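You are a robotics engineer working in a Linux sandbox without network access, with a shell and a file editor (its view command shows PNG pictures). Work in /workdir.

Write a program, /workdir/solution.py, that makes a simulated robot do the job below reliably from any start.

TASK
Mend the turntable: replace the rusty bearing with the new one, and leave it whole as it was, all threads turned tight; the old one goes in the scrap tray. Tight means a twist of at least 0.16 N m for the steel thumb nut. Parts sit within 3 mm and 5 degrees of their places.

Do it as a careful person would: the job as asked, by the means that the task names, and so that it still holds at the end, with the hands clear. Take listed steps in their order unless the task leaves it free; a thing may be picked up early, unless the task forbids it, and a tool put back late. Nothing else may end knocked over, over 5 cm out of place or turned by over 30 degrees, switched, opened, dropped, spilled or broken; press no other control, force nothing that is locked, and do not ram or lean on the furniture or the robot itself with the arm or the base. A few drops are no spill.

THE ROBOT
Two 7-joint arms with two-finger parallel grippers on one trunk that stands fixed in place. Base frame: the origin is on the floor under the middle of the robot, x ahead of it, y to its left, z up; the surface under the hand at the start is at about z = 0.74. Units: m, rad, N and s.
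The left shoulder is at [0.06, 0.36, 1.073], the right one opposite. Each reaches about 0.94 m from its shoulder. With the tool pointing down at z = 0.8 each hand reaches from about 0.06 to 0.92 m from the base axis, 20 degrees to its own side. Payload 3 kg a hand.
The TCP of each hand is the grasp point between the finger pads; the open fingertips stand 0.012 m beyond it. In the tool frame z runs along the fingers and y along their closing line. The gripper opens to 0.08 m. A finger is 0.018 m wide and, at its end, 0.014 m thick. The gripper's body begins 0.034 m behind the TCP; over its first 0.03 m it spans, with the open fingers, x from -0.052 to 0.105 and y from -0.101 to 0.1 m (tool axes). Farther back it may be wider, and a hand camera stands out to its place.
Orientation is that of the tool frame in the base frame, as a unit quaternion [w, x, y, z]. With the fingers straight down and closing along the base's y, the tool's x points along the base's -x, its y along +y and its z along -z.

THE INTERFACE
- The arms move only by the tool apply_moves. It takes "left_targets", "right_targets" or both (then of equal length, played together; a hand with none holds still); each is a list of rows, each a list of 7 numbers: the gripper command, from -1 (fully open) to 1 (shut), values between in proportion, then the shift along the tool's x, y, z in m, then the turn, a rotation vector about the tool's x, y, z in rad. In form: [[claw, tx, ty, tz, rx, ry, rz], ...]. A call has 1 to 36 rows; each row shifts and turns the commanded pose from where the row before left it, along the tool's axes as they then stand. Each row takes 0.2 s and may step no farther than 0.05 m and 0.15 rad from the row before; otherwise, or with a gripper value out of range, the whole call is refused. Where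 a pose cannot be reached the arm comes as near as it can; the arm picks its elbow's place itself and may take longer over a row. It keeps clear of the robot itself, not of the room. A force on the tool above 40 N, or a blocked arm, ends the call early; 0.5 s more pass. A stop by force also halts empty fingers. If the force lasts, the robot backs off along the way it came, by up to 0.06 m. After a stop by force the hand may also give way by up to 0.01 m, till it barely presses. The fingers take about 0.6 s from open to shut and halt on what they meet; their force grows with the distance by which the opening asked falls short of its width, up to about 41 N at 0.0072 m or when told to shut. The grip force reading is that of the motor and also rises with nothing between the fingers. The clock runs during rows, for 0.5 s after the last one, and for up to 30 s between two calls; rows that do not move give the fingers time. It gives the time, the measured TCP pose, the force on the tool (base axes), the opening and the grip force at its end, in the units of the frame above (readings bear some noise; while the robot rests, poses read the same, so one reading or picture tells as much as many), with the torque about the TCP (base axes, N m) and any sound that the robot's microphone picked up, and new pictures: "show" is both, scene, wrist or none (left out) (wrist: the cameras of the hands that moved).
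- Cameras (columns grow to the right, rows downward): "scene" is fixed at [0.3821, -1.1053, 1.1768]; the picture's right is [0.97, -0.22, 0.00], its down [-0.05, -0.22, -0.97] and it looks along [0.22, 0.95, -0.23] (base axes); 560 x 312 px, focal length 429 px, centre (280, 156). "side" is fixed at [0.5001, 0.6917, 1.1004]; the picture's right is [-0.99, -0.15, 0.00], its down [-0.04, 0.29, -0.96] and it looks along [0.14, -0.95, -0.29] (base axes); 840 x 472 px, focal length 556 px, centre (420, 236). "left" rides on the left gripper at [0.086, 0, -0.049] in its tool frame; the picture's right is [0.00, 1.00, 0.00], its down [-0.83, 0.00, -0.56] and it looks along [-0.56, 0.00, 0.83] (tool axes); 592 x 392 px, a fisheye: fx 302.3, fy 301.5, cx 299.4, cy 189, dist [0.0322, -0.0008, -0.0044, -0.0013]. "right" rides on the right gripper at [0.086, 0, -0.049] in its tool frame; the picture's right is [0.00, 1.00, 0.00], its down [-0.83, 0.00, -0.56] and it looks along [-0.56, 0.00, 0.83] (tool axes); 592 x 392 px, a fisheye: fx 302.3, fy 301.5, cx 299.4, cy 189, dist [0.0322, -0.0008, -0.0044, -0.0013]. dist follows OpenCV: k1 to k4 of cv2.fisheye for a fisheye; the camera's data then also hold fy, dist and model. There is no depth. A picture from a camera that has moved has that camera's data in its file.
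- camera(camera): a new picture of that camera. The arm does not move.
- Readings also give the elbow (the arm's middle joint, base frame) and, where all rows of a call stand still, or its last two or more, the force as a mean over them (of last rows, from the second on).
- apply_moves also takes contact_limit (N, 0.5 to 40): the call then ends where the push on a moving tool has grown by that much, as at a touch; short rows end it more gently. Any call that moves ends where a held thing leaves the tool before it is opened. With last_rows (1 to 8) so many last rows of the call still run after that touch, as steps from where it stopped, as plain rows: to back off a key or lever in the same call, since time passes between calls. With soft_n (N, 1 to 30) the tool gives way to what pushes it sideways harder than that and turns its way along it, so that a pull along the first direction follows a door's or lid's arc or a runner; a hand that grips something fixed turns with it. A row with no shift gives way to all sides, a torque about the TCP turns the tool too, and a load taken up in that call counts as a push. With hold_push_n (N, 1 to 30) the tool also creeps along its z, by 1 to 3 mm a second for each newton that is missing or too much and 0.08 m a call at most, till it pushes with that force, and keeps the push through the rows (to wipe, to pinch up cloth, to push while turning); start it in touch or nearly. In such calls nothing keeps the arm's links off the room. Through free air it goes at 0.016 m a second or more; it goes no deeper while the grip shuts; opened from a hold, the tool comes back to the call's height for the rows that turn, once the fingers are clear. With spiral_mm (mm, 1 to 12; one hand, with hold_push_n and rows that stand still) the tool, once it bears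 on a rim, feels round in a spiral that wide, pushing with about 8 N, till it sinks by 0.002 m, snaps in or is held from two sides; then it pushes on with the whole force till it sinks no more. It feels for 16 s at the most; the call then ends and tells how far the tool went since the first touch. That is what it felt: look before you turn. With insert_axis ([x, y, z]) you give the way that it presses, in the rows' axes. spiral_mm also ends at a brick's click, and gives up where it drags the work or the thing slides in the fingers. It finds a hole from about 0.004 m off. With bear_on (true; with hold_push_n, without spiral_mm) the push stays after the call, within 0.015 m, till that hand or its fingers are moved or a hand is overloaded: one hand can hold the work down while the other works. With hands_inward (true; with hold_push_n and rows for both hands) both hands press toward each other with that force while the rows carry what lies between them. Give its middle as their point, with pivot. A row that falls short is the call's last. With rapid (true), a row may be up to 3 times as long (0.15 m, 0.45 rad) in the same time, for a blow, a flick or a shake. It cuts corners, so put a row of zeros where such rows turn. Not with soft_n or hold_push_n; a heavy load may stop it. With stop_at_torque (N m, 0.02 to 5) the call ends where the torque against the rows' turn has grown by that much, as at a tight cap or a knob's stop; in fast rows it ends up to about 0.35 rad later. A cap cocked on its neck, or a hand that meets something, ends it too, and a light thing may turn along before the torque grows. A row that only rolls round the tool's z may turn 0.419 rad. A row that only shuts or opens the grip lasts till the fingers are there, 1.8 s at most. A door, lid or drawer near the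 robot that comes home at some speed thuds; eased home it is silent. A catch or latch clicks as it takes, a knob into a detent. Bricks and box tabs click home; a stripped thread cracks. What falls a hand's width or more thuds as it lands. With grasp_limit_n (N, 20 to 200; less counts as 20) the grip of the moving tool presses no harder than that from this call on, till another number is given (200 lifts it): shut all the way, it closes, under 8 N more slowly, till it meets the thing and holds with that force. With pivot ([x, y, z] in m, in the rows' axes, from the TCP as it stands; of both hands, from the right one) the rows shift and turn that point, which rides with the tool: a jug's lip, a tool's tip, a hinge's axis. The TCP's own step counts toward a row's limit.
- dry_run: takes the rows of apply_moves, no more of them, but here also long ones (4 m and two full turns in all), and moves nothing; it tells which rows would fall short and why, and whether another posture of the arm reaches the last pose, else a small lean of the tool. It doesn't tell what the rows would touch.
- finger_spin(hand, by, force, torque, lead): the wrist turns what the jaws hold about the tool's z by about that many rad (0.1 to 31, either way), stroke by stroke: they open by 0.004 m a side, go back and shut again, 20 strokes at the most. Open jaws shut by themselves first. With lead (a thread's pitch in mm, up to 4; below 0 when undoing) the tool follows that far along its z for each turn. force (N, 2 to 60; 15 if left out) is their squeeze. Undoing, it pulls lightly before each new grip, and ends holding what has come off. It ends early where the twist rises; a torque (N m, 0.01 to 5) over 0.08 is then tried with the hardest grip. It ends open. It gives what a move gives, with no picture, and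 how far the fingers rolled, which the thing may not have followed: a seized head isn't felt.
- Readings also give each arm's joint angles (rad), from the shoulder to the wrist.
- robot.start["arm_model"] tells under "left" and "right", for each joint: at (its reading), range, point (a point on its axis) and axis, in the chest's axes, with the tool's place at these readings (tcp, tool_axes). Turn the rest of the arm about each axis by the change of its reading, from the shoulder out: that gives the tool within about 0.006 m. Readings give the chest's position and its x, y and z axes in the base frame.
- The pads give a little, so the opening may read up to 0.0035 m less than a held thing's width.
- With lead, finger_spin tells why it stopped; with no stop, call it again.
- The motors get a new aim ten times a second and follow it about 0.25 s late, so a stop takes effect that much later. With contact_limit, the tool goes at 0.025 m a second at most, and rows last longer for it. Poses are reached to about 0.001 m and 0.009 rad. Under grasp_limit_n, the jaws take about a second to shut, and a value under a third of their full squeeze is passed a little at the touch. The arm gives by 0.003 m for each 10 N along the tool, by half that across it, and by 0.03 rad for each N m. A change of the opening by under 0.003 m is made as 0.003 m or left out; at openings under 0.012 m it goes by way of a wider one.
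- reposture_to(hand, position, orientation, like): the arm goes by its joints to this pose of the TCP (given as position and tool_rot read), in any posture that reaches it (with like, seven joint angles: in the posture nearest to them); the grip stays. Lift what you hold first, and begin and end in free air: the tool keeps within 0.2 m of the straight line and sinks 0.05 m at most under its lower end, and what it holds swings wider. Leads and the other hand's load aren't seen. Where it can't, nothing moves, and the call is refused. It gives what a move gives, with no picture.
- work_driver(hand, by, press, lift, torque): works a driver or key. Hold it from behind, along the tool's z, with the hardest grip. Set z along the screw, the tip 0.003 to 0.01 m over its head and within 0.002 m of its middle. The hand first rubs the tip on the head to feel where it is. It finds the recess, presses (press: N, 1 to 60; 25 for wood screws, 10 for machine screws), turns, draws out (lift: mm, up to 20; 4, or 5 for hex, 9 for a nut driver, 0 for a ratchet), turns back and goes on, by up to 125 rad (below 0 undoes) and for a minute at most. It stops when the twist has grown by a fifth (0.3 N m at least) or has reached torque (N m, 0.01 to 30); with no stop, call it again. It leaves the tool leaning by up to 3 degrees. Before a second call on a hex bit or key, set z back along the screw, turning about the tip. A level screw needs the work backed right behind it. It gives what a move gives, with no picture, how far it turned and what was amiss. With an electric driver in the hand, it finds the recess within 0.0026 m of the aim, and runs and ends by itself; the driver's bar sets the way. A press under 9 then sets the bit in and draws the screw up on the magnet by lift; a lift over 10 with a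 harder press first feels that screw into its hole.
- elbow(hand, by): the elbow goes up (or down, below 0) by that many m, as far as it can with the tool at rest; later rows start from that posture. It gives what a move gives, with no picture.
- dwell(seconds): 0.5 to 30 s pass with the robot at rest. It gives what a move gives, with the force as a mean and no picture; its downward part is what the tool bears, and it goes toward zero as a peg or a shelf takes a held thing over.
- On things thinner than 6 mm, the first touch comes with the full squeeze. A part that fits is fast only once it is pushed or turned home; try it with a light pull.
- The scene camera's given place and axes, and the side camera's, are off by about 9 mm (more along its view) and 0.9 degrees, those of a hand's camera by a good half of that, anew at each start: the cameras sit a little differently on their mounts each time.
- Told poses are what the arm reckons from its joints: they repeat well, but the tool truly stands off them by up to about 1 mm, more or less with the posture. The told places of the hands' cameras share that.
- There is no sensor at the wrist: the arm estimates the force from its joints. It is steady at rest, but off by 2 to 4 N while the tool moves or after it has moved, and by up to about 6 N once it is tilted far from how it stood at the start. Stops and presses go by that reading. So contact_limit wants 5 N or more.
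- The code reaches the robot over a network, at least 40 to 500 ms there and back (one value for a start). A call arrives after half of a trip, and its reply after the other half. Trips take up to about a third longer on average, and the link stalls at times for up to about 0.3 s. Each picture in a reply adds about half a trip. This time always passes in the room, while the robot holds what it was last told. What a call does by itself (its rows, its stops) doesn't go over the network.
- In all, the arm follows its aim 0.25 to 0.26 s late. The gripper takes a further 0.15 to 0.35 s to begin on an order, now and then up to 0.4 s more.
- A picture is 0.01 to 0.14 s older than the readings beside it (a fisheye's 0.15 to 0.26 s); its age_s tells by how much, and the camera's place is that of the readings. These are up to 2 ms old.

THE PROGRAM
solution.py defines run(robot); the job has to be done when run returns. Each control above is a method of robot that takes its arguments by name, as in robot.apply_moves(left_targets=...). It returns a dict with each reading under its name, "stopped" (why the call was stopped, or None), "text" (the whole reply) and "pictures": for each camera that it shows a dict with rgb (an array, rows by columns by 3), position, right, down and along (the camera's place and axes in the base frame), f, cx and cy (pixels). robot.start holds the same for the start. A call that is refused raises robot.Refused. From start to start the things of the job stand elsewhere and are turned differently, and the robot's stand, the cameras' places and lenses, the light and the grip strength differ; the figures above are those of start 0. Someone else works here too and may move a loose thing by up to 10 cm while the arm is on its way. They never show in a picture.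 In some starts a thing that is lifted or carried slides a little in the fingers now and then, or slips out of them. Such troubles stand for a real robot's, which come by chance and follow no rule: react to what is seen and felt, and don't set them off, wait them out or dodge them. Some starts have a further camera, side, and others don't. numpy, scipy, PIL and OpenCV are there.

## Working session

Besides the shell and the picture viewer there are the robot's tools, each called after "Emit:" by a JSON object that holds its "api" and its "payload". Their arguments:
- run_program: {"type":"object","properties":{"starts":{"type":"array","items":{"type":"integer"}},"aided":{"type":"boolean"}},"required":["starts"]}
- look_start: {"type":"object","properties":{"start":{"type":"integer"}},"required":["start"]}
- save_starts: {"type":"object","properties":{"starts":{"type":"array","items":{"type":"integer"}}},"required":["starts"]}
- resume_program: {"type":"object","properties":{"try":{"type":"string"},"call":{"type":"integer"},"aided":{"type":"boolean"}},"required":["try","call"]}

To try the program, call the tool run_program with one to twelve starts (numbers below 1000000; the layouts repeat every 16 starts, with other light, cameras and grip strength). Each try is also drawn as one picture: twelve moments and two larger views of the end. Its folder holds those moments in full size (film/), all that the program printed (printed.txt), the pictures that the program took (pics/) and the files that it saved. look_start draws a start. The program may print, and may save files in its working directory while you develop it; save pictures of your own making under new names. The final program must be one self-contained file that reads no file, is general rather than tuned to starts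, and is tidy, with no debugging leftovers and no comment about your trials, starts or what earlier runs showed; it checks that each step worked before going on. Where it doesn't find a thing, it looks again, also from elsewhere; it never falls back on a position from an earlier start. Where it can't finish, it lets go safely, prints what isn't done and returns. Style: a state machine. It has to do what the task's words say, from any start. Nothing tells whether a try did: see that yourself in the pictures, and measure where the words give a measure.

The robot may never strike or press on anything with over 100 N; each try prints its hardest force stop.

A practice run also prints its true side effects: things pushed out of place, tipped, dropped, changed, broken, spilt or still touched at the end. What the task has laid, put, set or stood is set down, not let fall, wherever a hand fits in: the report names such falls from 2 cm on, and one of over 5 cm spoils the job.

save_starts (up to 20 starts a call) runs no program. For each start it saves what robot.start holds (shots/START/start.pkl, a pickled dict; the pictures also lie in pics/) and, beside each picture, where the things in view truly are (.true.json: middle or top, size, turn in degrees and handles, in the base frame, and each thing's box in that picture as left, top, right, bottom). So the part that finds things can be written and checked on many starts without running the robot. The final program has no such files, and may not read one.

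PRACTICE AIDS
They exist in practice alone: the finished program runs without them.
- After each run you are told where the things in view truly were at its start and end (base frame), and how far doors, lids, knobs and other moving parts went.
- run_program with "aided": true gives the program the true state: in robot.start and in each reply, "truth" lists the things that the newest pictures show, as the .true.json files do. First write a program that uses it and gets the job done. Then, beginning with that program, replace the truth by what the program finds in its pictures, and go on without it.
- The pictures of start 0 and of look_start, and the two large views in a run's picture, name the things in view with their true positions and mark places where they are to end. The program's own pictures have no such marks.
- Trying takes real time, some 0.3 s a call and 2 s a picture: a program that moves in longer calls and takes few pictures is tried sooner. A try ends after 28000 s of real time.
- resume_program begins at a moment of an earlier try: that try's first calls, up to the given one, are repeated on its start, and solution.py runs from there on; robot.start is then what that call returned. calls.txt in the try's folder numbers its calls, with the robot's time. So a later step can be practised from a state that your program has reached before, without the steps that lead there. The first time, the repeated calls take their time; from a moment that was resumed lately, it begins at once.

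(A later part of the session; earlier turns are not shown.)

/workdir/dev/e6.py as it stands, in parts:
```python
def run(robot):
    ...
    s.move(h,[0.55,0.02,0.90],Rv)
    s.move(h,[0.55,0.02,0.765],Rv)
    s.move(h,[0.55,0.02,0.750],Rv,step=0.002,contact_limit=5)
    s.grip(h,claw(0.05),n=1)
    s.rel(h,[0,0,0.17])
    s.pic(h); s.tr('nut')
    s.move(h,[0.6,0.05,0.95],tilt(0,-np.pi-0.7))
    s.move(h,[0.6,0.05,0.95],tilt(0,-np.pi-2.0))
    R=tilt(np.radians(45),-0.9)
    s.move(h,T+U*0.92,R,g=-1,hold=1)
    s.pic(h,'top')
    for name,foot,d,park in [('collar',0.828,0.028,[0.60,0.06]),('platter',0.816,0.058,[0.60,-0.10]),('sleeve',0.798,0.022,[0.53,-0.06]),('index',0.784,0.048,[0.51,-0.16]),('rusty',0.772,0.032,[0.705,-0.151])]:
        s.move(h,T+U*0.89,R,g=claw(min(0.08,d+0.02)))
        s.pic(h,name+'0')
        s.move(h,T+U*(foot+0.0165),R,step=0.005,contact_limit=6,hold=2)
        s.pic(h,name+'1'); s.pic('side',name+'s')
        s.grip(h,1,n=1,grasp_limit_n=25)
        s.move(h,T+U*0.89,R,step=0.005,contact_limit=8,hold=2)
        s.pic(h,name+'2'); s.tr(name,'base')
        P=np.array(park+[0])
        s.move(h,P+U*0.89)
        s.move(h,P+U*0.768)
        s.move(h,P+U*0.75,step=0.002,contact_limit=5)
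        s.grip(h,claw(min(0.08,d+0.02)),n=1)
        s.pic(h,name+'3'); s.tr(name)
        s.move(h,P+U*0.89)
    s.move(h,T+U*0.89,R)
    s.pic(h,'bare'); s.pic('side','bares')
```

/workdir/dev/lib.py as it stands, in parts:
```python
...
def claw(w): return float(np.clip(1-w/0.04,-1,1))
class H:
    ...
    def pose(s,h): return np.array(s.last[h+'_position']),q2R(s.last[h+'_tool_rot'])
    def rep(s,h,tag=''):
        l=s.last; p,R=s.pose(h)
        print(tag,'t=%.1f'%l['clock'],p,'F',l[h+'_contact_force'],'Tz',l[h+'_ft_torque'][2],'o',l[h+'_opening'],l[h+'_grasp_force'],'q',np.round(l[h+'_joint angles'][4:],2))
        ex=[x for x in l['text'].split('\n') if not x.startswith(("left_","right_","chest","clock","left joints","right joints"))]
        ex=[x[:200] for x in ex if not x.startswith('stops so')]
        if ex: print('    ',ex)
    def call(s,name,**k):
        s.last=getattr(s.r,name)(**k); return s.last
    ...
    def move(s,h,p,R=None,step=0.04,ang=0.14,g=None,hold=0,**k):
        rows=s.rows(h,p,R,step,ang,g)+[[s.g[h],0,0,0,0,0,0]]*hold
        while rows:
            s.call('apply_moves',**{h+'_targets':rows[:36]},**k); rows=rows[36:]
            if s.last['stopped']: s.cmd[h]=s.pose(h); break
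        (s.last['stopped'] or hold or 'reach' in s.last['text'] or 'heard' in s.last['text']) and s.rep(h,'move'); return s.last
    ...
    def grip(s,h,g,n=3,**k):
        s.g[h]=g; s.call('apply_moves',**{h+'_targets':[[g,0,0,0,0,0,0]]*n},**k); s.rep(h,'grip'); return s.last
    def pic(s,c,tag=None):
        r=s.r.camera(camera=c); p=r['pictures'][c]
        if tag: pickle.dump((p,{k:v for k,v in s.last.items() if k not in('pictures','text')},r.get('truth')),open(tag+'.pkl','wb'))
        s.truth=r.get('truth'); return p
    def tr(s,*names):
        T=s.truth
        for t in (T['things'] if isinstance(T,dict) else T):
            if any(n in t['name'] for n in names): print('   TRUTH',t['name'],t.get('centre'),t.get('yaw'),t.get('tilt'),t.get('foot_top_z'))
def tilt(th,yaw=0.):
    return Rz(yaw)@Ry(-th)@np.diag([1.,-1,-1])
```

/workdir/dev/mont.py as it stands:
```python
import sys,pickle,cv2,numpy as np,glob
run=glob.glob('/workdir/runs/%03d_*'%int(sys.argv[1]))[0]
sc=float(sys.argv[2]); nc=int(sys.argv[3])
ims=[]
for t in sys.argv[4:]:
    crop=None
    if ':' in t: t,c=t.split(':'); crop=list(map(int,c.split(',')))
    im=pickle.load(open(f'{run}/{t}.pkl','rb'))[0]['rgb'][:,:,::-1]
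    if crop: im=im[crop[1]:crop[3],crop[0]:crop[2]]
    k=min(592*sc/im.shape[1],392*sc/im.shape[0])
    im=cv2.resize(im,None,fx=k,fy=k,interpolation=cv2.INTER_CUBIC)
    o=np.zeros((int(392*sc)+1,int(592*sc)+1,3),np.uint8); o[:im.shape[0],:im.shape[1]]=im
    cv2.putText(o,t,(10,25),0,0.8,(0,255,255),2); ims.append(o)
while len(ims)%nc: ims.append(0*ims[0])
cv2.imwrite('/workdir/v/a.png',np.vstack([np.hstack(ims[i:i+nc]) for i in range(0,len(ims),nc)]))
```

```bash
cd /workdir; cat > dev/kin.py <<'E'
import sys; sys.path.insert(0,'/workdir/dev')
from lib import *
import json,glob
def rodr(a,t):
    K=np.array([[0,-a[2],a[1]],[a[2],0,-a[0]],[-a[1],a[0],0]]); return np.eye(3)+np.sin(t)*K+(1-np.cos(t))*K@K
class Arm:
    def __init__(s,start,h):
        m=start['arm_model'][h]; C=np.array(start['chest axes']).T; c=np.array(start['chest position'])
        s.at=np.array(m['at']); s.rng=np.array(m['range']); s.pt=np.array(m['point'])@C.T+c; s.ax=np.array(m['axis'])@C.T
        s.ax/=np.linalg.norm(s.ax,axis=1)[:,None]
        s.tcp=C@m['tcp']+c; s.R=C@np.array(m['tool_axes']).T
    def fk(s,q):
        R=np.eye(3); t=np.zeros(3); P=[];A=[]
        for i in range(7):
            p=R@s.pt[i]+t; a=R@s.ax[i]; P.append(p); A.append(a)
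            Q=rodr(a,q[i]-s.at[i]); R=Q@R; t=Q@(t-p)+p
        return R@s.tcp+t,R@s.R,np.array(P),np.array(A)
    def ik(s,p,R,q,n=60):
        q=q.copy(); mid=s.rng.mean(1); half=(s.rng[:,1]-s.rng[:,0])/2
        for it in range(n):
            x,Rx,P,A=s.fk(q)
            e=np.r_[p-x,0.2*Rot.from_matrix(R@Rx.T).as_rotvec()]
            J=np.vstack([np.cross(A,x-P).T,0.2*A.T])
            Ji=J.T@np.linalg.inv(J@J.T+1e-4*np.eye(6))
            u=(q-mid)/half; g=-0.3*u**5; g[2]-=0.1*q[2]
            dq=Ji@e+(np.eye(7)-Ji@J)@g*(it<n-15)
            dq*=min(1,0.3/np.abs(dq).max()); q=np.clip(q+dq,s.rng[:,0]+.02,s.rng[:,1]-.02)
        return q,np.linalg.norm(e)
def things(s):
    th={}
    for f in glob.glob(f'/workdir/shots/{s}/pics/*.true.json'):
        for t in json.load(open(f))['things']: th[t['name']]=t
    return th
if __name__=='__main__':
    st=pickle.load(open('/workdir/shots/0/start.pkl','rb')); a=Arm(st,'left')
    for d,z in [(0.5,.756),(0.6,.756),(0.6,.89),(0.7,.756),(0.7,.89),(0.8,.756),(0.8,.89),(0.85,0.756),(0.85,0.89)]:
        print('dist',d,'z',z)
        for rel in [-120,-90,-60,-45,0,30,45,60,90,120]:
            az=-0.5; p=np.array([.06+d*np.cos(az),.36+d*np.sin(az),z]); yaw=az+np.radians(rel)
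            q0=np.array([0.5,0.6,0,1.8,0,0.9,np.radians(rel)+(np.pi if rel<-10 else -np.pi)]); q0[6]=np.clip(q0[6],-3.6,2)
            q,e=a.ik(p,tilt(np.radians(45),yaw),q0)
            m=np.min([q-a.rng[:,0],a.rng[:,1]-q]); P=a.fk(q)[2]
            if e<1e-3: print('  ',rel,np.round(q,2),'margin %.2f wrist z %.3f'%(m,P[4,2]-z))
E
python3 dev/kin.py
```

```text
dist 0.5 z 0.756
   -120 [0.29 0.71 0.03 1.94 0.61 1.14 0.42] margin 1.02 wrist z 0.203
   -90 [0.23 0.61 0.07 2.15 1.02 0.89 0.49] margin 0.88 wrist z 0.201
   -60 [0.15 0.56 0.22 2.29 1.58 0.62 0.43] margin 0.74 wrist z 0.203
   -45 [-0.78  1.17  1.08  2.48  0.55 -0.32  1.12] margin 0.26 wrist z 0.174
   45 [ 1.71  1.06 -0.85  2.51  0.23 -0.31 -1.86] margin 0.27 wrist z 0.129
   60 [ 0.9   0.56 -0.26  2.3  -1.56  0.6  -0.43] margin 0.74 wrist z 0.203
   90 [ 0.78  0.62 -0.09  2.15 -1.01  0.88 -0.5 ] margin 0.88 wrist z 0.201
   120 [ 0.72  0.71 -0.04  1.94 -0.6   1.14 -0.42] margin 1.02 wrist z 0.203
dist 0.6 z 0.756
   -120 [0.32 0.94 0.01 1.5  0.59 1.32 0.55] margin 0.79 wrist z 0.200
   -90 [0.28 0.79 0.05 1.8  0.94 0.98 0.67] margin 0.93 wrist z 0.195
   -60 [0.24 0.71 0.16 2.   1.41 0.62 0.67] margin 1.02 wrist z 0.195
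   -45 [0.15 0.71 0.3  2.02 1.72 0.42 0.57] margin 1.00 wrist z 0.199
   30 [ 1.33  1.01 -0.67  2.23  0.29 -0.43 -2.35] margin 0.14 wrist z 0.103
   45 [ 1.53  1.11 -0.95  2.19 -0.38 -0.14 -1.41] margin 0.43 wrist z 0.157
   60 [ 0.82  0.71 -0.22  2.   -1.38  0.59 -0.68] margin 1.01 wrist z 0.195
   90 [ 0.75  0.8  -0.08  1.8  -0.92  0.97 -0.68] margin 0.93 wrist z 0.195
   120 [ 0.69  0.94 -0.03  1.5  -0.57  1.31 -0.55] margin 0.79 wrist z 0.199
dist 0.6 z 0.89
   -120 [ 0.32  0.68 -0.    1.57  0.57  1.48  0.63] margin 1.05 wrist z 0.197
   -90 [0.3  0.51 0.01 1.89 0.88 1.12 0.82] margin 1.14 wrist z 0.189
   -60 [0.33 0.38 0.05 2.13 1.27 0.73 0.93] margin 0.91 wrist z 0.183
   -45 [0.36 0.35 0.08 2.18 1.52 0.53 0.94] margin 0.85 wrist z 0.183
   0 [ 0.77  0.47 -0.33  2.42 -0.25 -0.53 -2.84] margin 0.05 wrist z 0.087
   30 [ 1.59  0.74 -1.07  2.39 -0.24 -0.25 -2.02] margin 0.32 wrist z 0.119
   45 [ 0.68  0.35 -0.13  2.18 -1.51  0.52 -0.94] margin 0.85 wrist z 0.183
   60 [ 0.7   0.38 -0.08  2.13 -1.26  0.72 -0.94] margin 0.91 wrist z 0.183
   90 [ 0.73  0.51 -0.04  1.9  -0.86  1.11 -0.83] margin 1.14 wrist z 0.188
   120 [ 0.7   0.68 -0.02  1.58 -0.56  1.47 -0.64] margin 1.05 wrist z 0.196
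dist 0.7 z 0.756
   -120 [0.31 1.44 0.05 0.56 0.53 1.68 0.79] margin 0.29 wrist z 0.190
   -90 [0.33 1.04 0.01 1.32 0.87 1.13 0.87] margin 0.68 wrist z 0.187
   -60 [0.34 0.9  0.08 1.63 1.25 0.69 0.93] margin 0.83 wrist z 0.184
   -45 [0.34 0.87 0.14 1.69 1.5  0.48 0.9 ] margin 0.86 wrist z 0.185
   0 [ 0.69  0.99 -0.28  1.89 -0.28 -0.52 -2.71] margin 0.05 wrist z 0.090
   30 [ 1.22  1.13 -0.72  1.89  0.05 -0.22 -2.16] margin 0.35 wrist z 0.112
   45 [ 0.86  0.91 -0.38  1.7  -1.33  0.34 -0.94] margin 0.82 wrist z 0.183
   60 [ 0.73  0.9  -0.16  1.64 -1.18  0.65 -0.95] margin 0.82 wrist z 0.183
   90 [ 0.71  1.04 -0.06  1.33 -0.83  1.11 -0.88] margin 0.68 wrist z 0.186
   120 [ 0.69  1.44 -0.07  0.56 -0.51  1.68 -0.79] margin 0.29 wrist z 0.190
dist 0.7 z 0.89
   -120 [ 0.33  1.1  -0.01  0.84  0.59  1.74  0.81] margin 0.63 wrist z 0.189
   -90 [ 0.34  0.78 -0.02  1.44  0.84  1.24  0.97] margin 0.94 wrist z 0.181
   -60 [0.39 0.62 0.   1.76 1.15 0.79 1.11] margin 0.96 wrist z 0.174
   -45 [0.42 0.57 0.03 1.84 1.34 0.56 1.16] margin 0.91 wrist z 0.171
   0 [ 0.68  0.64 -0.29  2.04 -0.5  -0.35 -2.59] margin 0.23 wrist z 0.093
   30 [ 0.95  0.64 -0.55  1.88 -1.31  0.12 -1.25] margin 0.69 wrist z 0.166
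   45 [ 0.67  0.58 -0.13  1.85 -1.29  0.52 -1.18] margin 1.09 wrist z 0.170
   60 [ 0.69  0.62 -0.09  1.76 -1.11  0.75 -1.13] margin 1.11 wrist z 0.173
   90 [ 0.71  0.78 -0.04  1.44 -0.8   1.22 -0.99] margin 0.94 wrist z 0.181
   120 [ 0.69  1.1  -0.03  0.84 -0.56  1.73 -0.82] margin 0.63 wrist z 0.189
dist 0.8 z 0.756
   -60 [ 0.41  1.2  -0.02  1.09  1.1   0.83  1.23] margin 0.53 wrist z 0.167
   -45 [ 0.46  1.13 -0.01  1.23  1.27  0.58  1.27] margin 0.60 wrist z 0.165
   0 [ 0.54  1.17 -0.19  1.37 -0.69 -0.24 -2.37] margin 0.34 wrist z 0.102
   30 [ 0.77  1.16 -0.42  1.32 -0.97  0.14 -1.47] margin 0.57 wrist z 0.152
   45 [ 0.65  1.13 -0.15  1.24 -1.11  0.51 -1.31] margin 0.60 wrist z 0.163
   60 [ 0.65  1.2  -0.09  1.1  -0.99  0.78 -1.25] margin 0.53 wrist z 0.166
dist 0.8 z 0.89
   -60 [ 0.44  0.92 -0.07  1.26  1.06  0.91  1.33] margin 0.74 wrist z 0.161
   -45 [ 0.51  0.85 -0.09  1.4   1.19  0.66  1.42] margin 0.66 wrist z 0.156
   0 [ 0.35  0.85  0.06  1.54 -0.9  -0.06 -2.35] margin 0.52 wrist z 0.103
   30 [ 0.63  0.82 -0.18  1.49 -1.06  0.3  -1.62] margin 0.88 wrist z 0.143
   45 [ 0.63  0.84 -0.11  1.41 -1.03  0.58 -1.47] margin 0.88 wrist z 0.153
   60 [ 0.66  0.91 -0.07  1.27 -0.94  0.85 -1.37] margin 0.81 wrist z 0.159
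dist 0.85 z 0.756
   -45 [ 0.47  1.36 -0.07  0.83  1.12  0.68  1.52] margin 0.37 wrist z 0.150
   0 [ 0.35  1.34  0.13  1.02 -0.82  0.   -2.5 ] margin 0.39 wrist z 0.097
   30 [ 0.58  1.3  -0.15  0.98 -0.96  0.34 -1.69] margin 0.43 wrist z 0.139
   45 [ 0.6   1.35 -0.09  0.84 -0.94  0.62 -1.55] margin 0.37 wrist z 0.148
dist 0.85 z 0.89
   -60 [ 0.43  1.17 -0.09  0.83  0.98  1.02  1.51] margin 0.56 wrist z 0.150
   -45 [ 0.52  1.04 -0.15  1.08  1.12  0.75  1.58] margin 0.50 wrist z 0.146
   0 [ 0.27  1.01  0.23  1.29 -0.8   0.1  -2.56] margin 0.67 wrist z 0.094
   30 [ 0.58  0.98 -0.12  1.22 -0.89  0.39 -1.82] margin 0.74 wrist z 0.131
   45 [ 0.61  1.03 -0.08  1.1  -0.9   0.67 -1.64] margin 0.70 wrist z 0.142
   60 [ 0.64  1.16 -0.06  0.84 -0.83  0.97 -1.54] margin 0.57 wrist z 0.148
```

```bash
cd /workdir; python3 - <<'E'
s=open('dev/e6.py').read()
s=s.replace("R=tilt(np.radians(45),-0.9)","R=tilt(np.radians(45),0.544)")
s=s.replace("[0.60,0.06]","[0.62,0.08]").replace("[0.60,-0.10]","[0.60,-0.07]").replace("[0.53,-0.06]","[0.54,-0.04]").replace("[0.51,-0.16]","[0.51,-0.12]")
s=s.replace("    s.move(h,T+U*0.92,R,g=-1,hold=1)","    s.move('right',[0.4,-0.5,1.1])\n    s.move(h,T+U*0.92,R,g=-1,hold=1)")
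s=s.replace("        P=np.array(park+[0])\n","        P=np.array(park+[0]); R2=tilt(np.radians(45),np.arctan2(P[1]-.36,P[0]-.06)+(1.05 if name!='rusty' else 0.9))\n").replace("s.move(h,P+U*0.89)\n        s.move(h,P+U*0.768)","s.move(h,P+U*0.89,R2)\n        s.move(h,P+U*0.768)")
open('dev/e6.py','w').write(s)
E
cat dev/lib.py dev/e6.py > solution.py
```

```text
(no output)
```

Emit:
{"api": "resume_program", "payload": {"try": "006_start0", "call": 47, "aided": true}}

```text
start 0: the program ran to its end; ended at 210 s after 87 calls; force stops 1, the hardest at 40 N; side effects: turn scrap was pushed out of place; turn worn was dropped, not set down; picture: runs/007_start0/film.png
truly, at the start (base frame, m): turntable base middle [0.719, -0.003, 0.802], turned -146.0 degrees; new bearing middle [0.629, 0.206, 0.75], turned -61.0 degrees; black index disc middle [0.719, -0.003, 0.791], turned -146.0 degrees; brass sleeve middle [0.719, -0.003, 0.807], turned -146.0 degrees; white platter middle [0.719, -0.003, 0.822], turned -146.0 degrees; blue collar middle [0.719, -0.003, 0.833], turned -146.0 degrees; steel thumb nut middle [0.719, -0.003, 0.847], turned -146.0 degrees; red dust cap middle [0.719, -0.003, 0.863], turned -146.0 degrees; rusty bearing middle [0.719, -0.003, 0.778], turned -146.0 degrees; turn scrap top [0.705, -0.151, 0.744], turned -73.0 degrees; folded teal t-shirt middle [0.555, -0.364, 0.771], turned -89.0 degrees; folded teal t-shirt middle [0.565, -0.36, 0.75], turned -91.0 degrees; trophy middle [0.715, -0.29, 0.766], turned -90.0 degrees; gift box middle [0.765, -0.4, 0.76], turned -90.0 degrees; medal middle [0.785, -0.29, 0.749], turned -86.0 degrees; scrap tray middle [0.705, -0.151, 0.748], turned -73.0 degrees
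truly, at the end (base frame, m): turntable base middle [0.711, -0.14, 0.802], turned -156.0 degrees; new bearing middle [0.629, 0.206, 0.75], turned -61.0 degrees; black index disc middle [0.51, -0.12, 0.747], turned -163.0 degrees; brass sleeve middle [0.539, -0.04, 0.749], turned -155.0 degrees; white platter middle [0.6, -0.071, 0.746], turned -155.0 degrees; blue collar middle [0.621, 0.08, 0.75], turned -143.0 degrees; steel thumb nut middle [0.626, 0.052, 0.747], turned 24.0 degrees; red dust cap middle [0.551, 0.101, 0.748], turned -144.0 degrees; rusty bearing middle [0.59, -0.206, 0.746], turned -174.0 degrees; turn scrap top [0.72, -0.237, 0.744], turned -66.0 degrees; spares tray middle [0.629, 0.206, 0.748], turned -61.0 degrees; scrap tray middle [0.72, -0.237, 0.748], turned -66.0 degrees; medal middle [0.785, -0.29, 0.749], turned -86.0 degrees; trophy middle [0.723, -0.306, 0.766], turned -66.0 degrees; orange cloth middle [0.811, 0.336, 0.755], its own corners [[0.779, 0.436, 0.741], [0.813, 0.362, 0.741], [0.888, 0.274, 0.741], [0.857, 0.375, 0.742]], 27% lying open; folded teal t-shirt middle [0.555, -0.364, 0.771], turned -89.0 degrees
ged by as much as was asked; the commanded pose now lies on the row's line, as far along as the tool got"]
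grip t=168.0 [ 0.5389 -0.0397  0.7573] F [-1.5, 3.7, 3.9] Tz -0.59 o 0.0423 0.0 q [-0.36  0.2  -1.3 ]
   TRUTH brass sleeve [0.539, -0.04, 0.749] -155.0 0 [0.74, 0.758]
move t=177.4 [ 0.7198 -0.0025  0.8013] F [-0.2, 3.6, 2.5] Tz -0.46 o 0.0683 0.0 q [-0.24  0.48 -1.54]
grip t=179.4 [ 0.7199 -0.0027  0.8014] F [-0.6, 3.7, 5.2] Tz -0.53 o 0.047 22.9 q [-0.24  0.48 -1.54]
move t=183.9 [ 0.7197 -0.0021  0.8897] F [-0.5, 3.8, 0.4] Tz -0.37 o 0.047 23.2 q [-0.26  0.55 -1.62]
   TRUTH turntable base [0.719, -0.003, 0.802] -146.0 0 [0.74, 0.863]
   TRUTH black index disc [0.719, -0.003, 0.879] -146.0 0 [0.872, 0.886]
move t=189.8 [ 0.5108 -0.1198  0.7576] F [-0.4, 6.2, 3.2] Tz -0.54 o 0.047 22.8 q [-0.39  0.27 -1.31]
     ["stopped in row 8 (left hand): the force on the tool changed by as much as was asked; the commanded pose now lies on the row's line, as far along as the tool got"]
grip t=190.9 [ 0.5108 -0.1198  0.7575] F [-0.3, 6.3, 3.0] Tz -0.53 o 0.068 0.1 q [-0.39  0.27 -1.31]
   TRUTH black index disc [0.51, -0.12, 0.747] -163.0 0 [0.74, 0.754]
move t=199.7 [ 0.7196 -0.0028  0.7878] F [-0.2, 3.6, 4.7] Tz -0.27 o 0.0521 0.0 q [-0.27  0.47 -1.52]
grip t=201.5 [ 0.7196 -0.0028  0.7876] F [0.4, 3.1, 3.5] Tz -0.41 o 0.0416 22.0 q [-0.27  0.47 -1.52]
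move t=202.6 [ 0.7202 -0.0023  0.7906] F [-0.3, 5.8, 7.8] Tz -0.51 o 0.0316 6.0 q [-0.27  0.47 -1.52]
     ["stopped in row 2 (left hand): the force on the tool changed by as much as was asked; the commanded pose now lies on the row's line, as far along as the tool got"]
   TRUTH turntable base [0.719, -0.003, 0.802] -145.0 0 [0.74, 0.863]
   TRUTH rusty bearing [0.719, -0.003, 0.778] -145.0 0 [0.772, 0.784]
move t=205.4 [ 0.7029 -0.1557  0.8723] F [-4.8, 4.0, 4.8] Tz -0.48 o 0.0307 24.4 q [-0.31  0.56 -1.72]
     ['stopped in row 3 (left hand): the force on the tool passed its limit at 40 N (the readings are from after the stop); the commanded pose is now the measured one']
move t=206.6 [ 0.7031 -0.156   0.8725] F [-5.5, 4.9, 5.2] Tz -0.57 o 0.0307 24.3 q [-0.32  0.56 -1.72]
     ["stopped in row 3 (left hand): the force on the tool changed by as much as was asked; the commanded pose now lies on the row's line, as far along as the tool got"]
grip t=207.8 [ 0.7044 -0.1551  0.8723] F [-1.2, 2.9, 3.6] Tz -0.49 o 0.0517 0.0 q [-0.32  0.56 -1.73]
   TRUTH rusty bearing [0.59, -0.206, 0.748] -173.0 0 [0.742, 0.754]
```

```bash
cd /workdir; cat runs/007*/printed.txt | cut -c1-150 | sed 's/   TRUTH//' | head -42;  python3 dev/mont.py 7 0.8 4 nut top collar1 collar2 platter1 platter2 sleeve1 sleeve2 index0 index1 index2 rusty0 rusty1 rusty2 bare rustys:230,150,480,370
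```

```text
move t=93.5 [ 0.7198 -0.002   0.8676] F [0.5, -0.8, 0.6] Tz -0.17 o 0.0277 40.8 q [0.93 1.22 1.86]
move t=96.0 [ 0.7193 -0.0022  0.8983] F [-0.2, 1.7, -0.8] Tz -0.22 o 0.0277 41.1 q [0.93 1.26 1.86]
 turntable base [0.719, -0.003, 0.802] -146.0 0 [0.74, 0.863]
 steel thumb nut [0.719, -0.004, 0.888] 87.0 1 [0.881, 0.895]
move t=97.4 [0.606  0.0142 0.8994] F [0.1, -0.5, 1.7] Tz -0.16 o 0.0 31.9 q [0.88 1.06 1.38]
     ['heard: thud', 'stopped in row 4 (left hand): the held thing left the tool; the commanded pose is now the measured one']
move t=101.2 [0.5499 0.0206 0.7528] F [0.5, -0.2, 1.0] Tz -0.01 o 0.0 31.4 q [1.07 0.78 1.11]
     ["stopped in row 8 (left hand): the force on the tool changed by as much as was asked; the commanded pose now lies on the row's line, as far alon
grip t=102.4 [0.5497 0.0196 0.7528] F [0.5, 1.3, 1.6] Tz -0.11 o 0.0498 0.1 q [1.07 0.78 1.1 ]
 steel thumb nut [0.627, 0.053, 0.747] 25.0 180 [0.74, 0.754]
move t=114.2 [ 0.7199 -0.0045  0.9191] F [-2.5, 4.9, 2.4] Tz -0.53 o 0.0799 0.0 q [-0.22  0.58 -1.69]
move t=118.7 [ 0.7198 -0.004   0.8441] F [-0.5, 3.4, 2.1] Tz -0.33 o 0.0479 0.0 q [-0.18  0.51 -1.63]
grip t=120.7 [ 0.7195 -0.0036  0.8438] F [-0.9, 3.2, 2.3] Tz -0.34 o 0.027 23.4 q [-0.18  0.51 -1.63]
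move t=123.6 [ 0.7198 -0.0039  0.8888] F [-1.1, 4.6, 0.4] Tz -0.78 o 0.027 22.8 q [-0.21  0.55 -1.66]
 turntable base [0.719, -0.003, 0.802] -146.0 0 [0.74, 0.863]
 blue collar [0.72, -0.004, 0.879] -144.0 0 [0.873, 0.884]
move t=127.8 [0.6209 0.0793 0.7663] F [-1.6, 5.1, 2.7] Tz -0.51 o 0.0272 22.8 q [-0.24  0.2  -1.41]
     ["stopped in row 3 (left hand): the force on the tool changed by as much as was asked; the commanded pose now lies on the row's line, as far alon
grip t=129.0 [0.6207 0.0793 0.7664] F [-0.9, 5.1, 3.3] Tz -0.55 o 0.0482 0.0 q [-0.24  0.2  -1.41]
 blue collar [0.621, 0.08, 0.75] -143.0 21 [0.738, 0.762]
move t=135.4 [ 0.7191 -0.0037  0.8321] F [-0.5, 3.9, 4.1] Tz -0.33 o 0.0781 0.1 q [-0.2  0.5 -1.6]
grip t=137.8 [ 0.7191 -0.0037  0.8321] F [-0.4, 3.7, 4.0] Tz -0.32 o 0.0571 23.7 q [-0.2  0.5 -1.6]
move t=141.2 [ 0.719  -0.0033  0.8896] F [-0.5, 4.3, 1.4] Tz -0.56 o 0.0571 23.2 q [-0.23  0.56 -1.64]
 turntable base [0.719, -0.003, 0.802] -146.0 0 [0.74, 0.863]
 white platter [0.719, -0.004, 0.88] -145.0 0 [0.873, 0.886]
move t=146.6 [ 0.6002 -0.0709  0.7562] F [0.2, 2.3, 2.6] Tz -0.29 o 0.0571 23.3 q [-0.27  0.32 -1.42]
     ["stopped in row 9 (left hand): the force on the tool changed by as much as was asked; the commanded pose now lies on the row's line, as far alon
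grip t=147.9 [ 0.6002 -0.0709  0.7562] F [0.1, 2.1, 2.4] Tz -0.29 o 0.0781 0.1 q [-0.27  0.33 -1.42]
 white platter [0.6, -0.071, 0.746] -155.0 0 [0.74, 0.752]
move t=155.1 [ 0.719  -0.0024  0.8155] F [1.2, 3.1, 1.7] Tz -0.37 o 0.0416 0.2 q [-0.23  0.48 -1.56]
grip t=157.1 [ 0.719  -0.0024  0.8155] F [1.3, 3.1, 1.6] Tz -0.37 o 0.0213 25.4 q [-0.23  0.48 -1.56]
move t=161.3 [ 0.7191 -0.0025  0.89  ] F [-1.0, 4.2, 0.4] Tz -0.52 o 0.0213 25.5 q [-0.25  0.55 -1.62]
 turntable base [0.719, -0.003, 0.802] -146.0 0 [0.74, 0.863]
 brass sleeve [0.719, -0.003, 0.882] -145.0 0 [0.873, 0.891]
move t=166.8 [ 0.5389 -0.0397  0.7573] F [-1.5, 3.5, 4.1] Tz -0.59 o 0.0213 25.3 q [-0.36  0.2  -1.3 ]
     ["stopped in row 8 (left hand): the force on the tool changed by as much as was asked; the commanded pose now lies on the row's line, as far alon
grip t=168.0 [ 0.5389 -0.0397  0.7573] F [-1.5, 3.7, 3.9] Tz -0.59 o 0.0423 0.0 q [-0.36  0.2  -1.3 ]
 brass sleeve [0.539, -0.04, 0.749] -155.0 0 [0.74, 0.758]
move t=177.4 [ 0.7198 -0.0025  0.8013] F [-0.2, 3.6, 2.5] Tz -0.46 o 0.0683 0.0 q [-0.24  0.48 -1.54]
grip t=179.4 [ 0.7199 -0.0027  0.8014] F [-0.6, 3.7, 5.2] Tz -0.53 o 0.047 22.9 q [-0.24  0.48 -1.54]
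move t=183.9 [ 0.7197 -0.0021  0.8897] F [-0.5, 3.8, 0.4] Tz -0.37 o 0.047 23.2 q [-0.26  0.55 -1.62]
 turntable base [0.719, -0.003, 0.802] -146.0 0 [0.74, 0.863]
```

View /workdir/v/a.png

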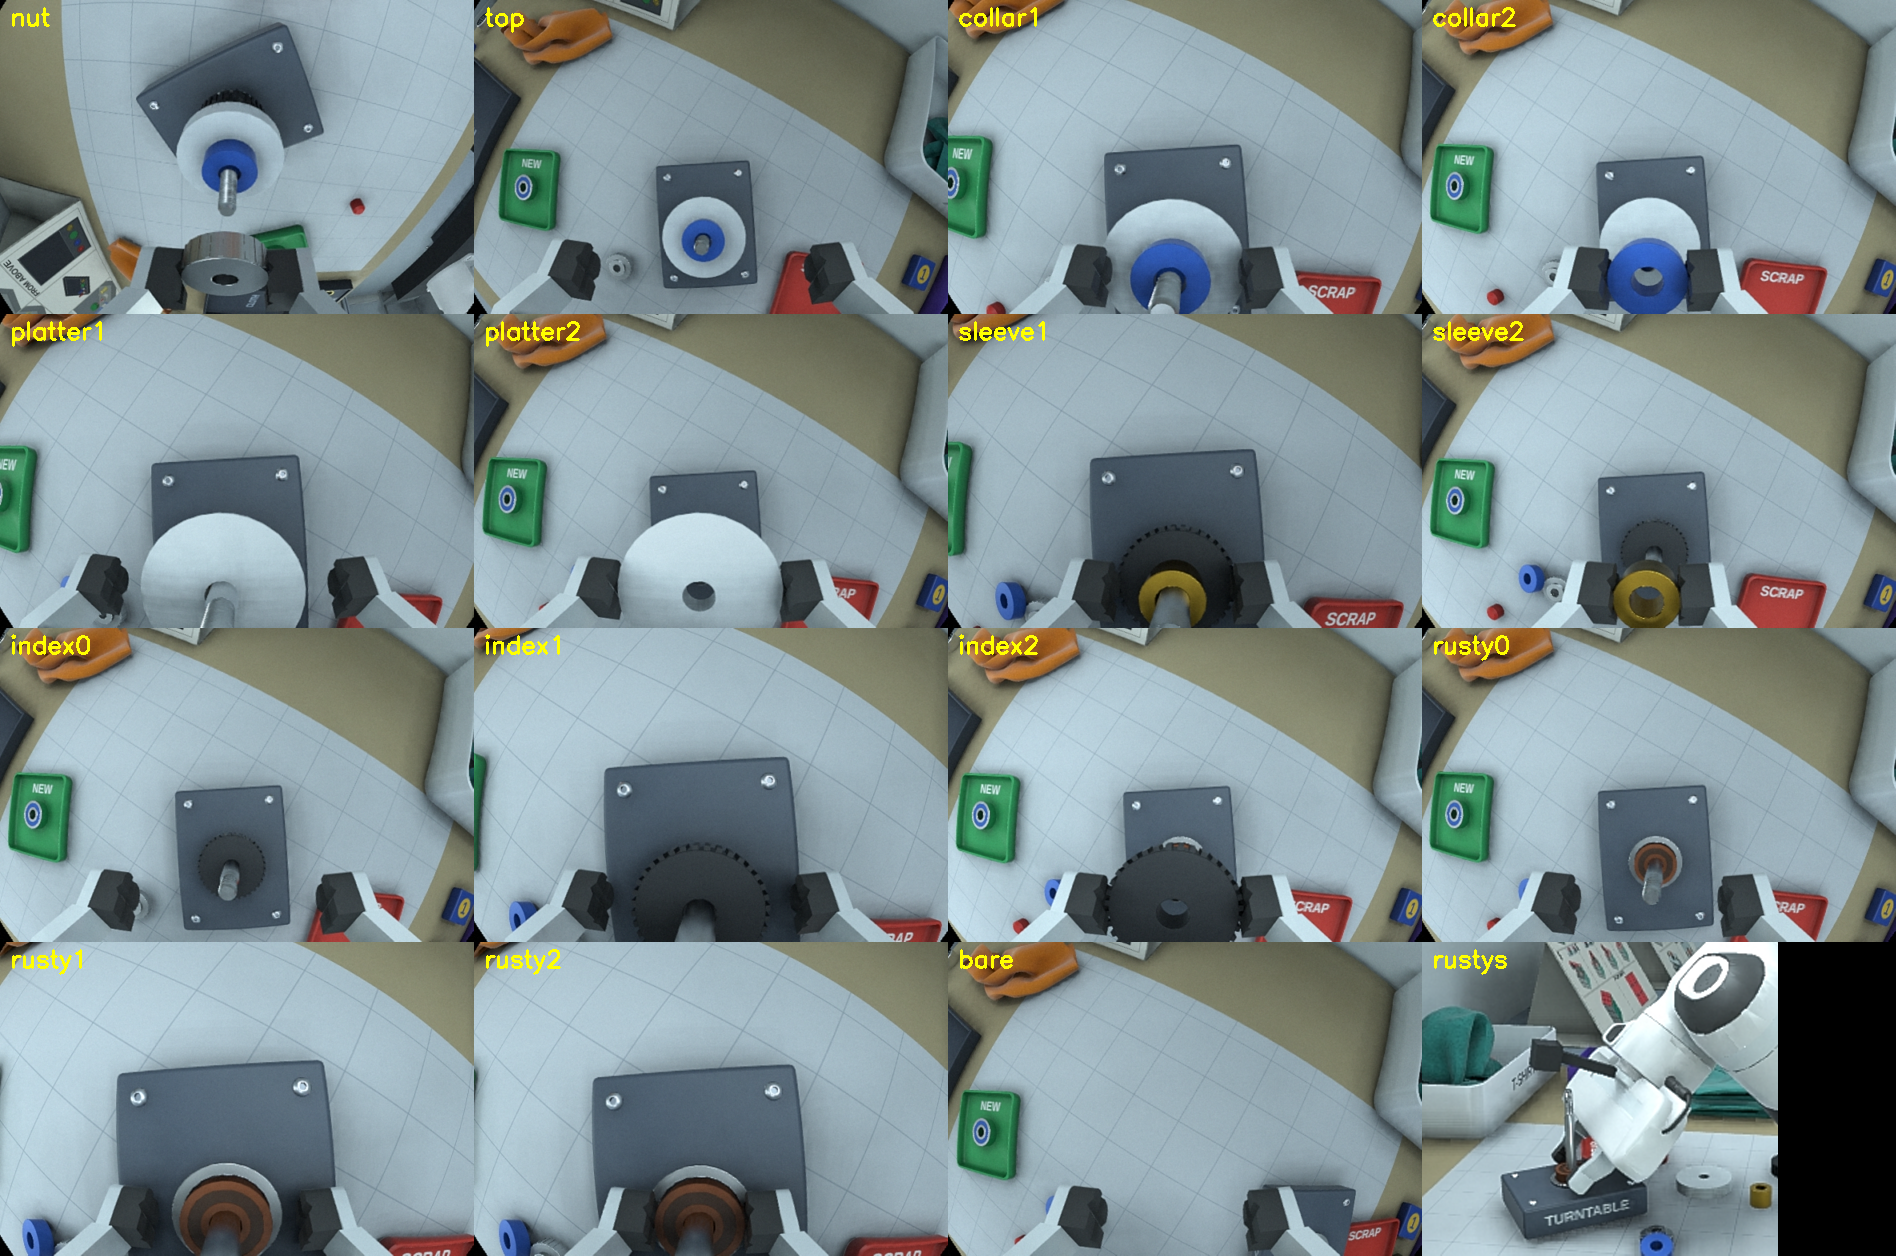

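```bash
cd /workdir; cat > dev/e7.py <<'E'
def run(robot):
    s=H(robot); h='left'; s.g[h]=1
    T=np.array([0.7195,-0.0027,0.]); U=np.array([0,0,1.])
    def settle(p):
        for i in range(3):
            e=p-s.pose(h)[0]
            if np.linalg.norm(e[:2])<0.00025: break
            s.rel(h,[e[0],e[1],0],hold=0)
        print('  settle',i,(p-s.pose(h)[0])*1000)
    s.grip(h,claw(0.05),n=1)
    s.rel(h,[0,0,0.05])
    s.move('right',[0.4,-0.5,1.1])
    s.move(h,T+U*0.92,tilt(0,-np.pi-0.7))
    s.move(h,T+U*0.92,tilt(0,-np.pi-2.0))
    R=tilt(np.radians(45),0.544)
    s.move(h,T+U*0.92,R)
    s.move(h,T+U*(0.847+0.0175),R,step=0.005,contact_limit=6,hold=2)
    s.grip(h,1,n=1,grasp_limit_n=25)
    T[:2]=s.pose(h)[0][:2]; print('T',T)
    for d in [(0,0),(1,0),(0,1),(-1.5,0),(0,-1.5),(2,0),(0,2),(0,0)]:
        s.move(h,T+U*0.889,R,step=0.005)
        D=np.array([d[0],d[1],0])*1e-3
        s.move(h,T+D+U*0.884,R,step=0.005); settle(T+D+U*0.884)
        print('offset',d)
        s.rel(h,[0,0,-0.022],step=0.002,contact_limit=7,hold=2)
        s.pic(h,'n%d_%d'%(d[0]*10,d[1]*10)); s.tr('nut','base')
    s.grip(h,claw(0.05),n=1)
    s.move(h,T+U*0.92,R)
    s.move(h,T+U*0.92,tilt(0,-np.pi-2.0))
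    s.move(h,T+U*0.92,tilt(0,-np.pi-0.7))
    s.move(h,T+U*0.92,tilt(0,-2.0))
    s.move(h,T+U*0.8595,step=0.01,g=claw(0.04),hold=2)
    s.pic(h,'v'); s.tr('nut','base')
E
cat dev/lib.py dev/e7.py > solution.py
```

```text
(no output)
```

Emit:
{"api": "resume_program", "payload": {"try": "006_start0", "call": 47, "aided": true}}

```text
start 0: the program ran to its end; ended at 177 s after 71 calls; force stops 0; side effects: none; picture: runs/008_start0/film.png
truly, at the start (base frame, m): turntable base middle [0.719, -0.003, 0.802], turned -146.0 degrees; new bearing middle [0.629, 0.206, 0.75], turned -61.0 degrees; black index disc middle [0.719, -0.003, 0.791], turned -146.0 degrees; brass sleeve middle [0.719, -0.003, 0.807], turned -146.0 degrees; white platter middle [0.719, -0.003, 0.822], turned -146.0 degrees; blue collar middle [0.719, -0.003, 0.833], turned -146.0 degrees; steel thumb nut middle [0.719, -0.003, 0.847], turned -146.0 degrees; red dust cap middle [0.719, -0.003, 0.863], turned -146.0 degrees; rusty bearing middle [0.719, -0.003, 0.778], turned -146.0 degrees; turn scrap top [0.705, -0.151, 0.744], turned -73.0 degrees; folded teal t-shirt middle [0.555, -0.364, 0.771], turned -89.0 degrees; folded teal t-shirt middle [0.565, -0.36, 0.75], turned -91.0 degrees; trophy middle [0.715, -0.29, 0.766], turned -90.0 degrees; gift box middle [0.765, -0.4, 0.76], turned -90.0 degrees; medal middle [0.785, -0.29, 0.749], turned -86.0 degrees; scrap tray middle [0.705, -0.151, 0.748], turned -73.0 degrees
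truly, at the end (base frame, m): turntable base middle [0.719, -0.003, 0.802], turned -146.0 degrees; new bearing middle [0.629, 0.206, 0.75], turned -61.0 degrees; black index disc middle [0.719, -0.003, 0.791], turned -146.0 degrees; brass sleeve middle [0.719, -0.003, 0.807], turned -146.0 degrees; white platter middle [0.719, -0.003, 0.822], turned -146.0 degrees; blue collar middle [0.719, -0.003, 0.833], turned -146.0 degrees; steel thumb nut middle [0.719, -0.003, 0.854], turned 86.0 degrees; red dust cap middle [0.551, 0.101, 0.748], turned -144.0 degrees; rusty bearing middle [0.719, -0.003, 0.778], turned -146.0 degrees; turn scrap top [0.705, -0.151, 0.744], turned -73.0 degrees; scrap tray middle [0.705, -0.151, 0.748], turned -73.0 degrees; spares tray middle [0.629, 0.206, 0.748], turned -61.0 degrees; trophy middle [0.715, -0.29, 0.766], turned -90.0 degrees; medal middle [0.785, -0.29, 0.749], turned -86.0 degrees; orange cloth middle [0.811, 0.336, 0.755], its own corners [[0.779, 0.436, 0.741], [0.813, 0.362, 0.741], [0.888, 0.274, 0.741], [0.857, 0.375, 0.742]], 27% lying open; folded teal t-shirt middle [0.555, -0.364, 0.771], turned -89.0 degrees
0284 23.6 q [-0.11  0.51 -1.69]
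     ["stopped in row 12 (left hand): the force on the tool changed by as much as was asked; the commanded pose now lies on the row's line, as far along as the tool got"]
   TRUTH turntable base [0.719, -0.003, 0.802] -146.0 0 [0.74, 0.863]
   TRUTH steel thumb nut [0.719, -0.003, 0.854] 86.0 0 [0.847, 0.861]
  settle 2 [-0.3 -0.7 -0.5]
offset (0, -1.5)
move t=145.6 [ 0.7198 -0.0039  0.8818] F [-2.8, 4.6, 4.0] Tz -0.41 o 0.0284 24.5 q [-0.13  0.55 -1.69]
     ["stopped in row 4 (left hand): the force on the tool changed by as much as was asked; the commanded pose now lies on the row's line, as far along as the tool got"]
   TRUTH turntable base [0.719, -0.003, 0.802] -146.0 0 [0.74, 0.863]
   TRUTH steel thumb nut [0.72, -0.004, 0.87] 86.0 0 [0.863, 0.877]
  settle 2 [0.4 0.2 0.6]
offset (2, 0)
move t=151.5 [ 0.7219 -0.0034  0.882 ] F [-1.0, 3.6, 1.4] Tz -0.37 o 0.0284 24.0 q [-0.13  0.53 -1.69]
     ["stopped in row 5 (left hand): the force on the tool changed by as much as was asked; the commanded pose now lies on the row's line, as far along as the tool got"]
   TRUTH turntable base [0.719, -0.003, 0.802] -146.0 0 [0.74, 0.863]
   TRUTH steel thumb nut [0.722, -0.004, 0.871] 86.0 0 [0.863, 0.878]
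  settle 2 [ 0.2 -0.  -0.1]
offset (0, 2)
move t=157.3 [ 0.7192 -0.0008  0.882 ] F [-0.7, 4.3, 0.9] Tz -0.5 o 0.0284 23.9 q [-0.14  0.52 -1.68]
     ["stopped in row 5 (left hand): the force on the tool changed by as much as was asked; the commanded pose now lies on the row's line, as far along as the tool got"]
   TRUTH turntable base [0.719, -0.003, 0.802] -146.0 0 [0.74, 0.863]
   TRUTH steel thumb nut [0.719, -0.001, 0.87] 86.0 0 [0.863, 0.878]
  settle 2 [-0.6 -0.2  0.2]
offset (0, 0)
move t=164.6 [ 0.7198 -0.0026  0.866 ] F [-1.0, 2.9, 3.1] Tz -0.27 o 0.0284 23.7 q [-0.15  0.53 -1.66]
     ["stopped in row 11 (left hand): the force on the tool changed by as much as was asked; the commanded pose now lies on the row's line, as far along as the tool got"]
   TRUTH turntable base [0.719, -0.003, 0.802] -146.0 0 [0.74, 0.863]
   TRUTH steel thumb nut [0.719, -0.003, 0.854] 86.0 0 [0.847, 0.861]
grip t=165.8 [ 0.7198 -0.0027  0.866 ] F [-0.9, 2.7, 3.2] Tz -0.25 o 0.0504 0.0 q [-0.15  0.53 -1.67]
move t=177.1 [ 0.7199 -0.0029  0.8598] F [0.2, 1.3, 1.9] Tz -0.11 o 0.0405 0.0 q [0.83 1.17 1.3 ]
   TRUTH turntable base [0.719, -0.003, 0.802] -146.0 0 [0.74, 0.863]
   TRUTH steel thumb nut [0.719, -0.003, 0.854] 86.0 0 [0.847, 0.861]
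```

```bash
cd /workdir; cat runs/008*/printed.txt | cut -c1-110 | sed 's/   TRUTH//' | head -45; tail -2 runs/008*/calls.txt
```

```text
grip t=93.3 [ 0.7194 -0.0023  0.865 ] F [0.6, -0.3, 1.2] Tz -0.11 o 0.0497 0.0 q [0.93 1.21 1.85]
move t=108.3 [ 0.7197 -0.0028  0.8647] F [-1.0, 3.1, 1.5] Tz -0.38 o 0.0497 0.1 q [-0.08  0.5  -1.71]
grip t=110.0 [ 0.7197 -0.0027  0.8647] F [-1.3, 3.5, 1.1] Tz -0.42 o 0.0286 23.7 q [-0.08  0.5  -1.71]
T [ 0.7197 -0.0027  0.    ]
  settle 2 [-0.2  0.3  0. ]
offset (0, 0)
move t=117.9 [ 0.7193 -0.0026  0.8649] F [-0.1, 3.3, 2.5] Tz -0.37 o 0.0286 24.1 q [-0.07  0.5  -1.72]
     ["stopped in row 12 (left hand): the force on the tool changed by as much as was asked; the commanded pos
 turntable base [0.719, -0.003, 0.802] -146.0 0 [0.74, 0.863]
 steel thumb nut [0.719, -0.003, 0.854] 87.0 0 [0.847, 0.861]
  settle 2 [-0.1  0.1  0. ]
offset (1, 0)
move t=124.0 [ 0.7203 -0.0027  0.8813] F [-1.6, 3.2, 3.1] Tz -0.53 o 0.0284 23.9 q [-0.08  0.54 -1.71]
     ["stopped in row 3 (left hand): the force on the tool changed by as much as was asked; the commanded pose
 turntable base [0.719, -0.003, 0.802] -146.0 0 [0.74, 0.863]
 steel thumb nut [0.721, -0.003, 0.87] 88.0 0 [0.863, 0.877]
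  settle 2 [-0.1  0.3  0.2]
offset (0, 1)
move t=131.3 [ 0.7195 -0.0027  0.8654] F [1.2, 2.4, 2.1] Tz -0.23 o 0.0284 23.5 q [-0.09  0.51 -1.7 ]
     ["stopped in row 12 (left hand): the force on the tool changed by as much as was asked; the commanded pos
 turntable base [0.719, -0.003, 0.802] -146.0 0 [0.74, 0.863]
 steel thumb nut [0.719, -0.003, 0.854] 87.0 0 [0.847, 0.861]
  settle 2 [-0.7  0.1 -0.3]
offset (-1.5, 0)
move t=139.2 [ 0.7193 -0.0027  0.8655] F [-0.8, 4.6, 3.3] Tz -0.7 o 0.0284 23.6 q [-0.11  0.51 -1.69]
     ["stopped in row 12 (left hand): the force on the tool changed by as much as was asked; the commanded pos
 turntable base [0.719, -0.003, 0.802] -146.0 0 [0.74, 0.863]
 steel thumb nut [0.719, -0.003, 0.854] 86.0 0 [0.847, 0.861]
  settle 2 [-0.3 -0.7 -0.5]
offset (0, -1.5)
move t=145.6 [ 0.7198 -0.0039  0.8818] F [-2.8, 4.6, 4.0] Tz -0.41 o 0.0284 24.5 q [-0.13  0.55 -1.69]
     ["stopped in row 4 (left hand): the force on the tool changed by as much as was asked; the commanded pose
 turntable base [0.719, -0.003, 0.802] -146.0 0 [0.74, 0.863]
 steel thumb nut [0.72, -0.004, 0.87] 86.0 0 [0.863, 0.877]
  settle 2 [0.4 0.2 0.6]
offset (2, 0)
move t=151.5 [ 0.7219 -0.0034  0.882 ] F [-1.0, 3.6, 1.4] Tz -0.37 o 0.0284 24.0 q [-0.13  0.53 -1.69]
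     ["stopped in row 5 (left hand): the force on the tool changed by as much as was asked; the commanded pose
 turntable base [0.719, -0.003, 0.802] -146.0 0 [0.74, 0.863]
 steel thumb nut [0.722, -0.004, 0.871] 86.0 0 [0.863, 0.878]
  settle 2 [ 0.2 -0.  -0.1]
offset (0, 2)
move t=157.3 [ 0.7192 -0.0008  0.882 ] F [-0.7, 4.3, 0.9] Tz -0.5 o 0.0284 23.9 q [-0.14  0.52 -1.68]
     ["stopped in row 5 (left hand): the force on the tool changed by as much as was asked; the commanded pose
 turntable base [0.719, -0.003, 0.802] -146.0 0 [0.74, 0.863]
117 177.1 s apply_moves
118 177.1 s camera
```

```bash
cd /workdir; cat > dev/e8.py <<'E'
def run(robot):
    s=H(robot); h='left'
    q7=lambda: s.last[h+'_joint angles'][6]
    def roll(g,a,dz=0,step=0.41):
        n=int(np.ceil(abs(a)/step)); return [[g,0,0,dz/n,0,0,a/n]]*n
    op=claw(0.040)
    s.call('apply_moves',left_targets=roll(op,q7()-1.85),grasp_limit_n=25)
    A=5.3; dz=A/2/np.pi*0.00125
    for i in range(9):
        s.call('apply_moves',left_targets=[[1,0,0,0,0,0,0]])
        s.call('apply_moves',left_targets=roll(1,A,dz),stop_at_torque=0.25)
        s.rep(h,'turned')
        s.pic(h); s.tr('base','nut')
        if s.last['stopped']: break
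        s.call('apply_moves',left_targets=[[op,0,0,0,0,0,0]]+roll(op,-A))
E
cat dev/lib.py dev/e8.py > solution.py
```

```text
(no output)
```

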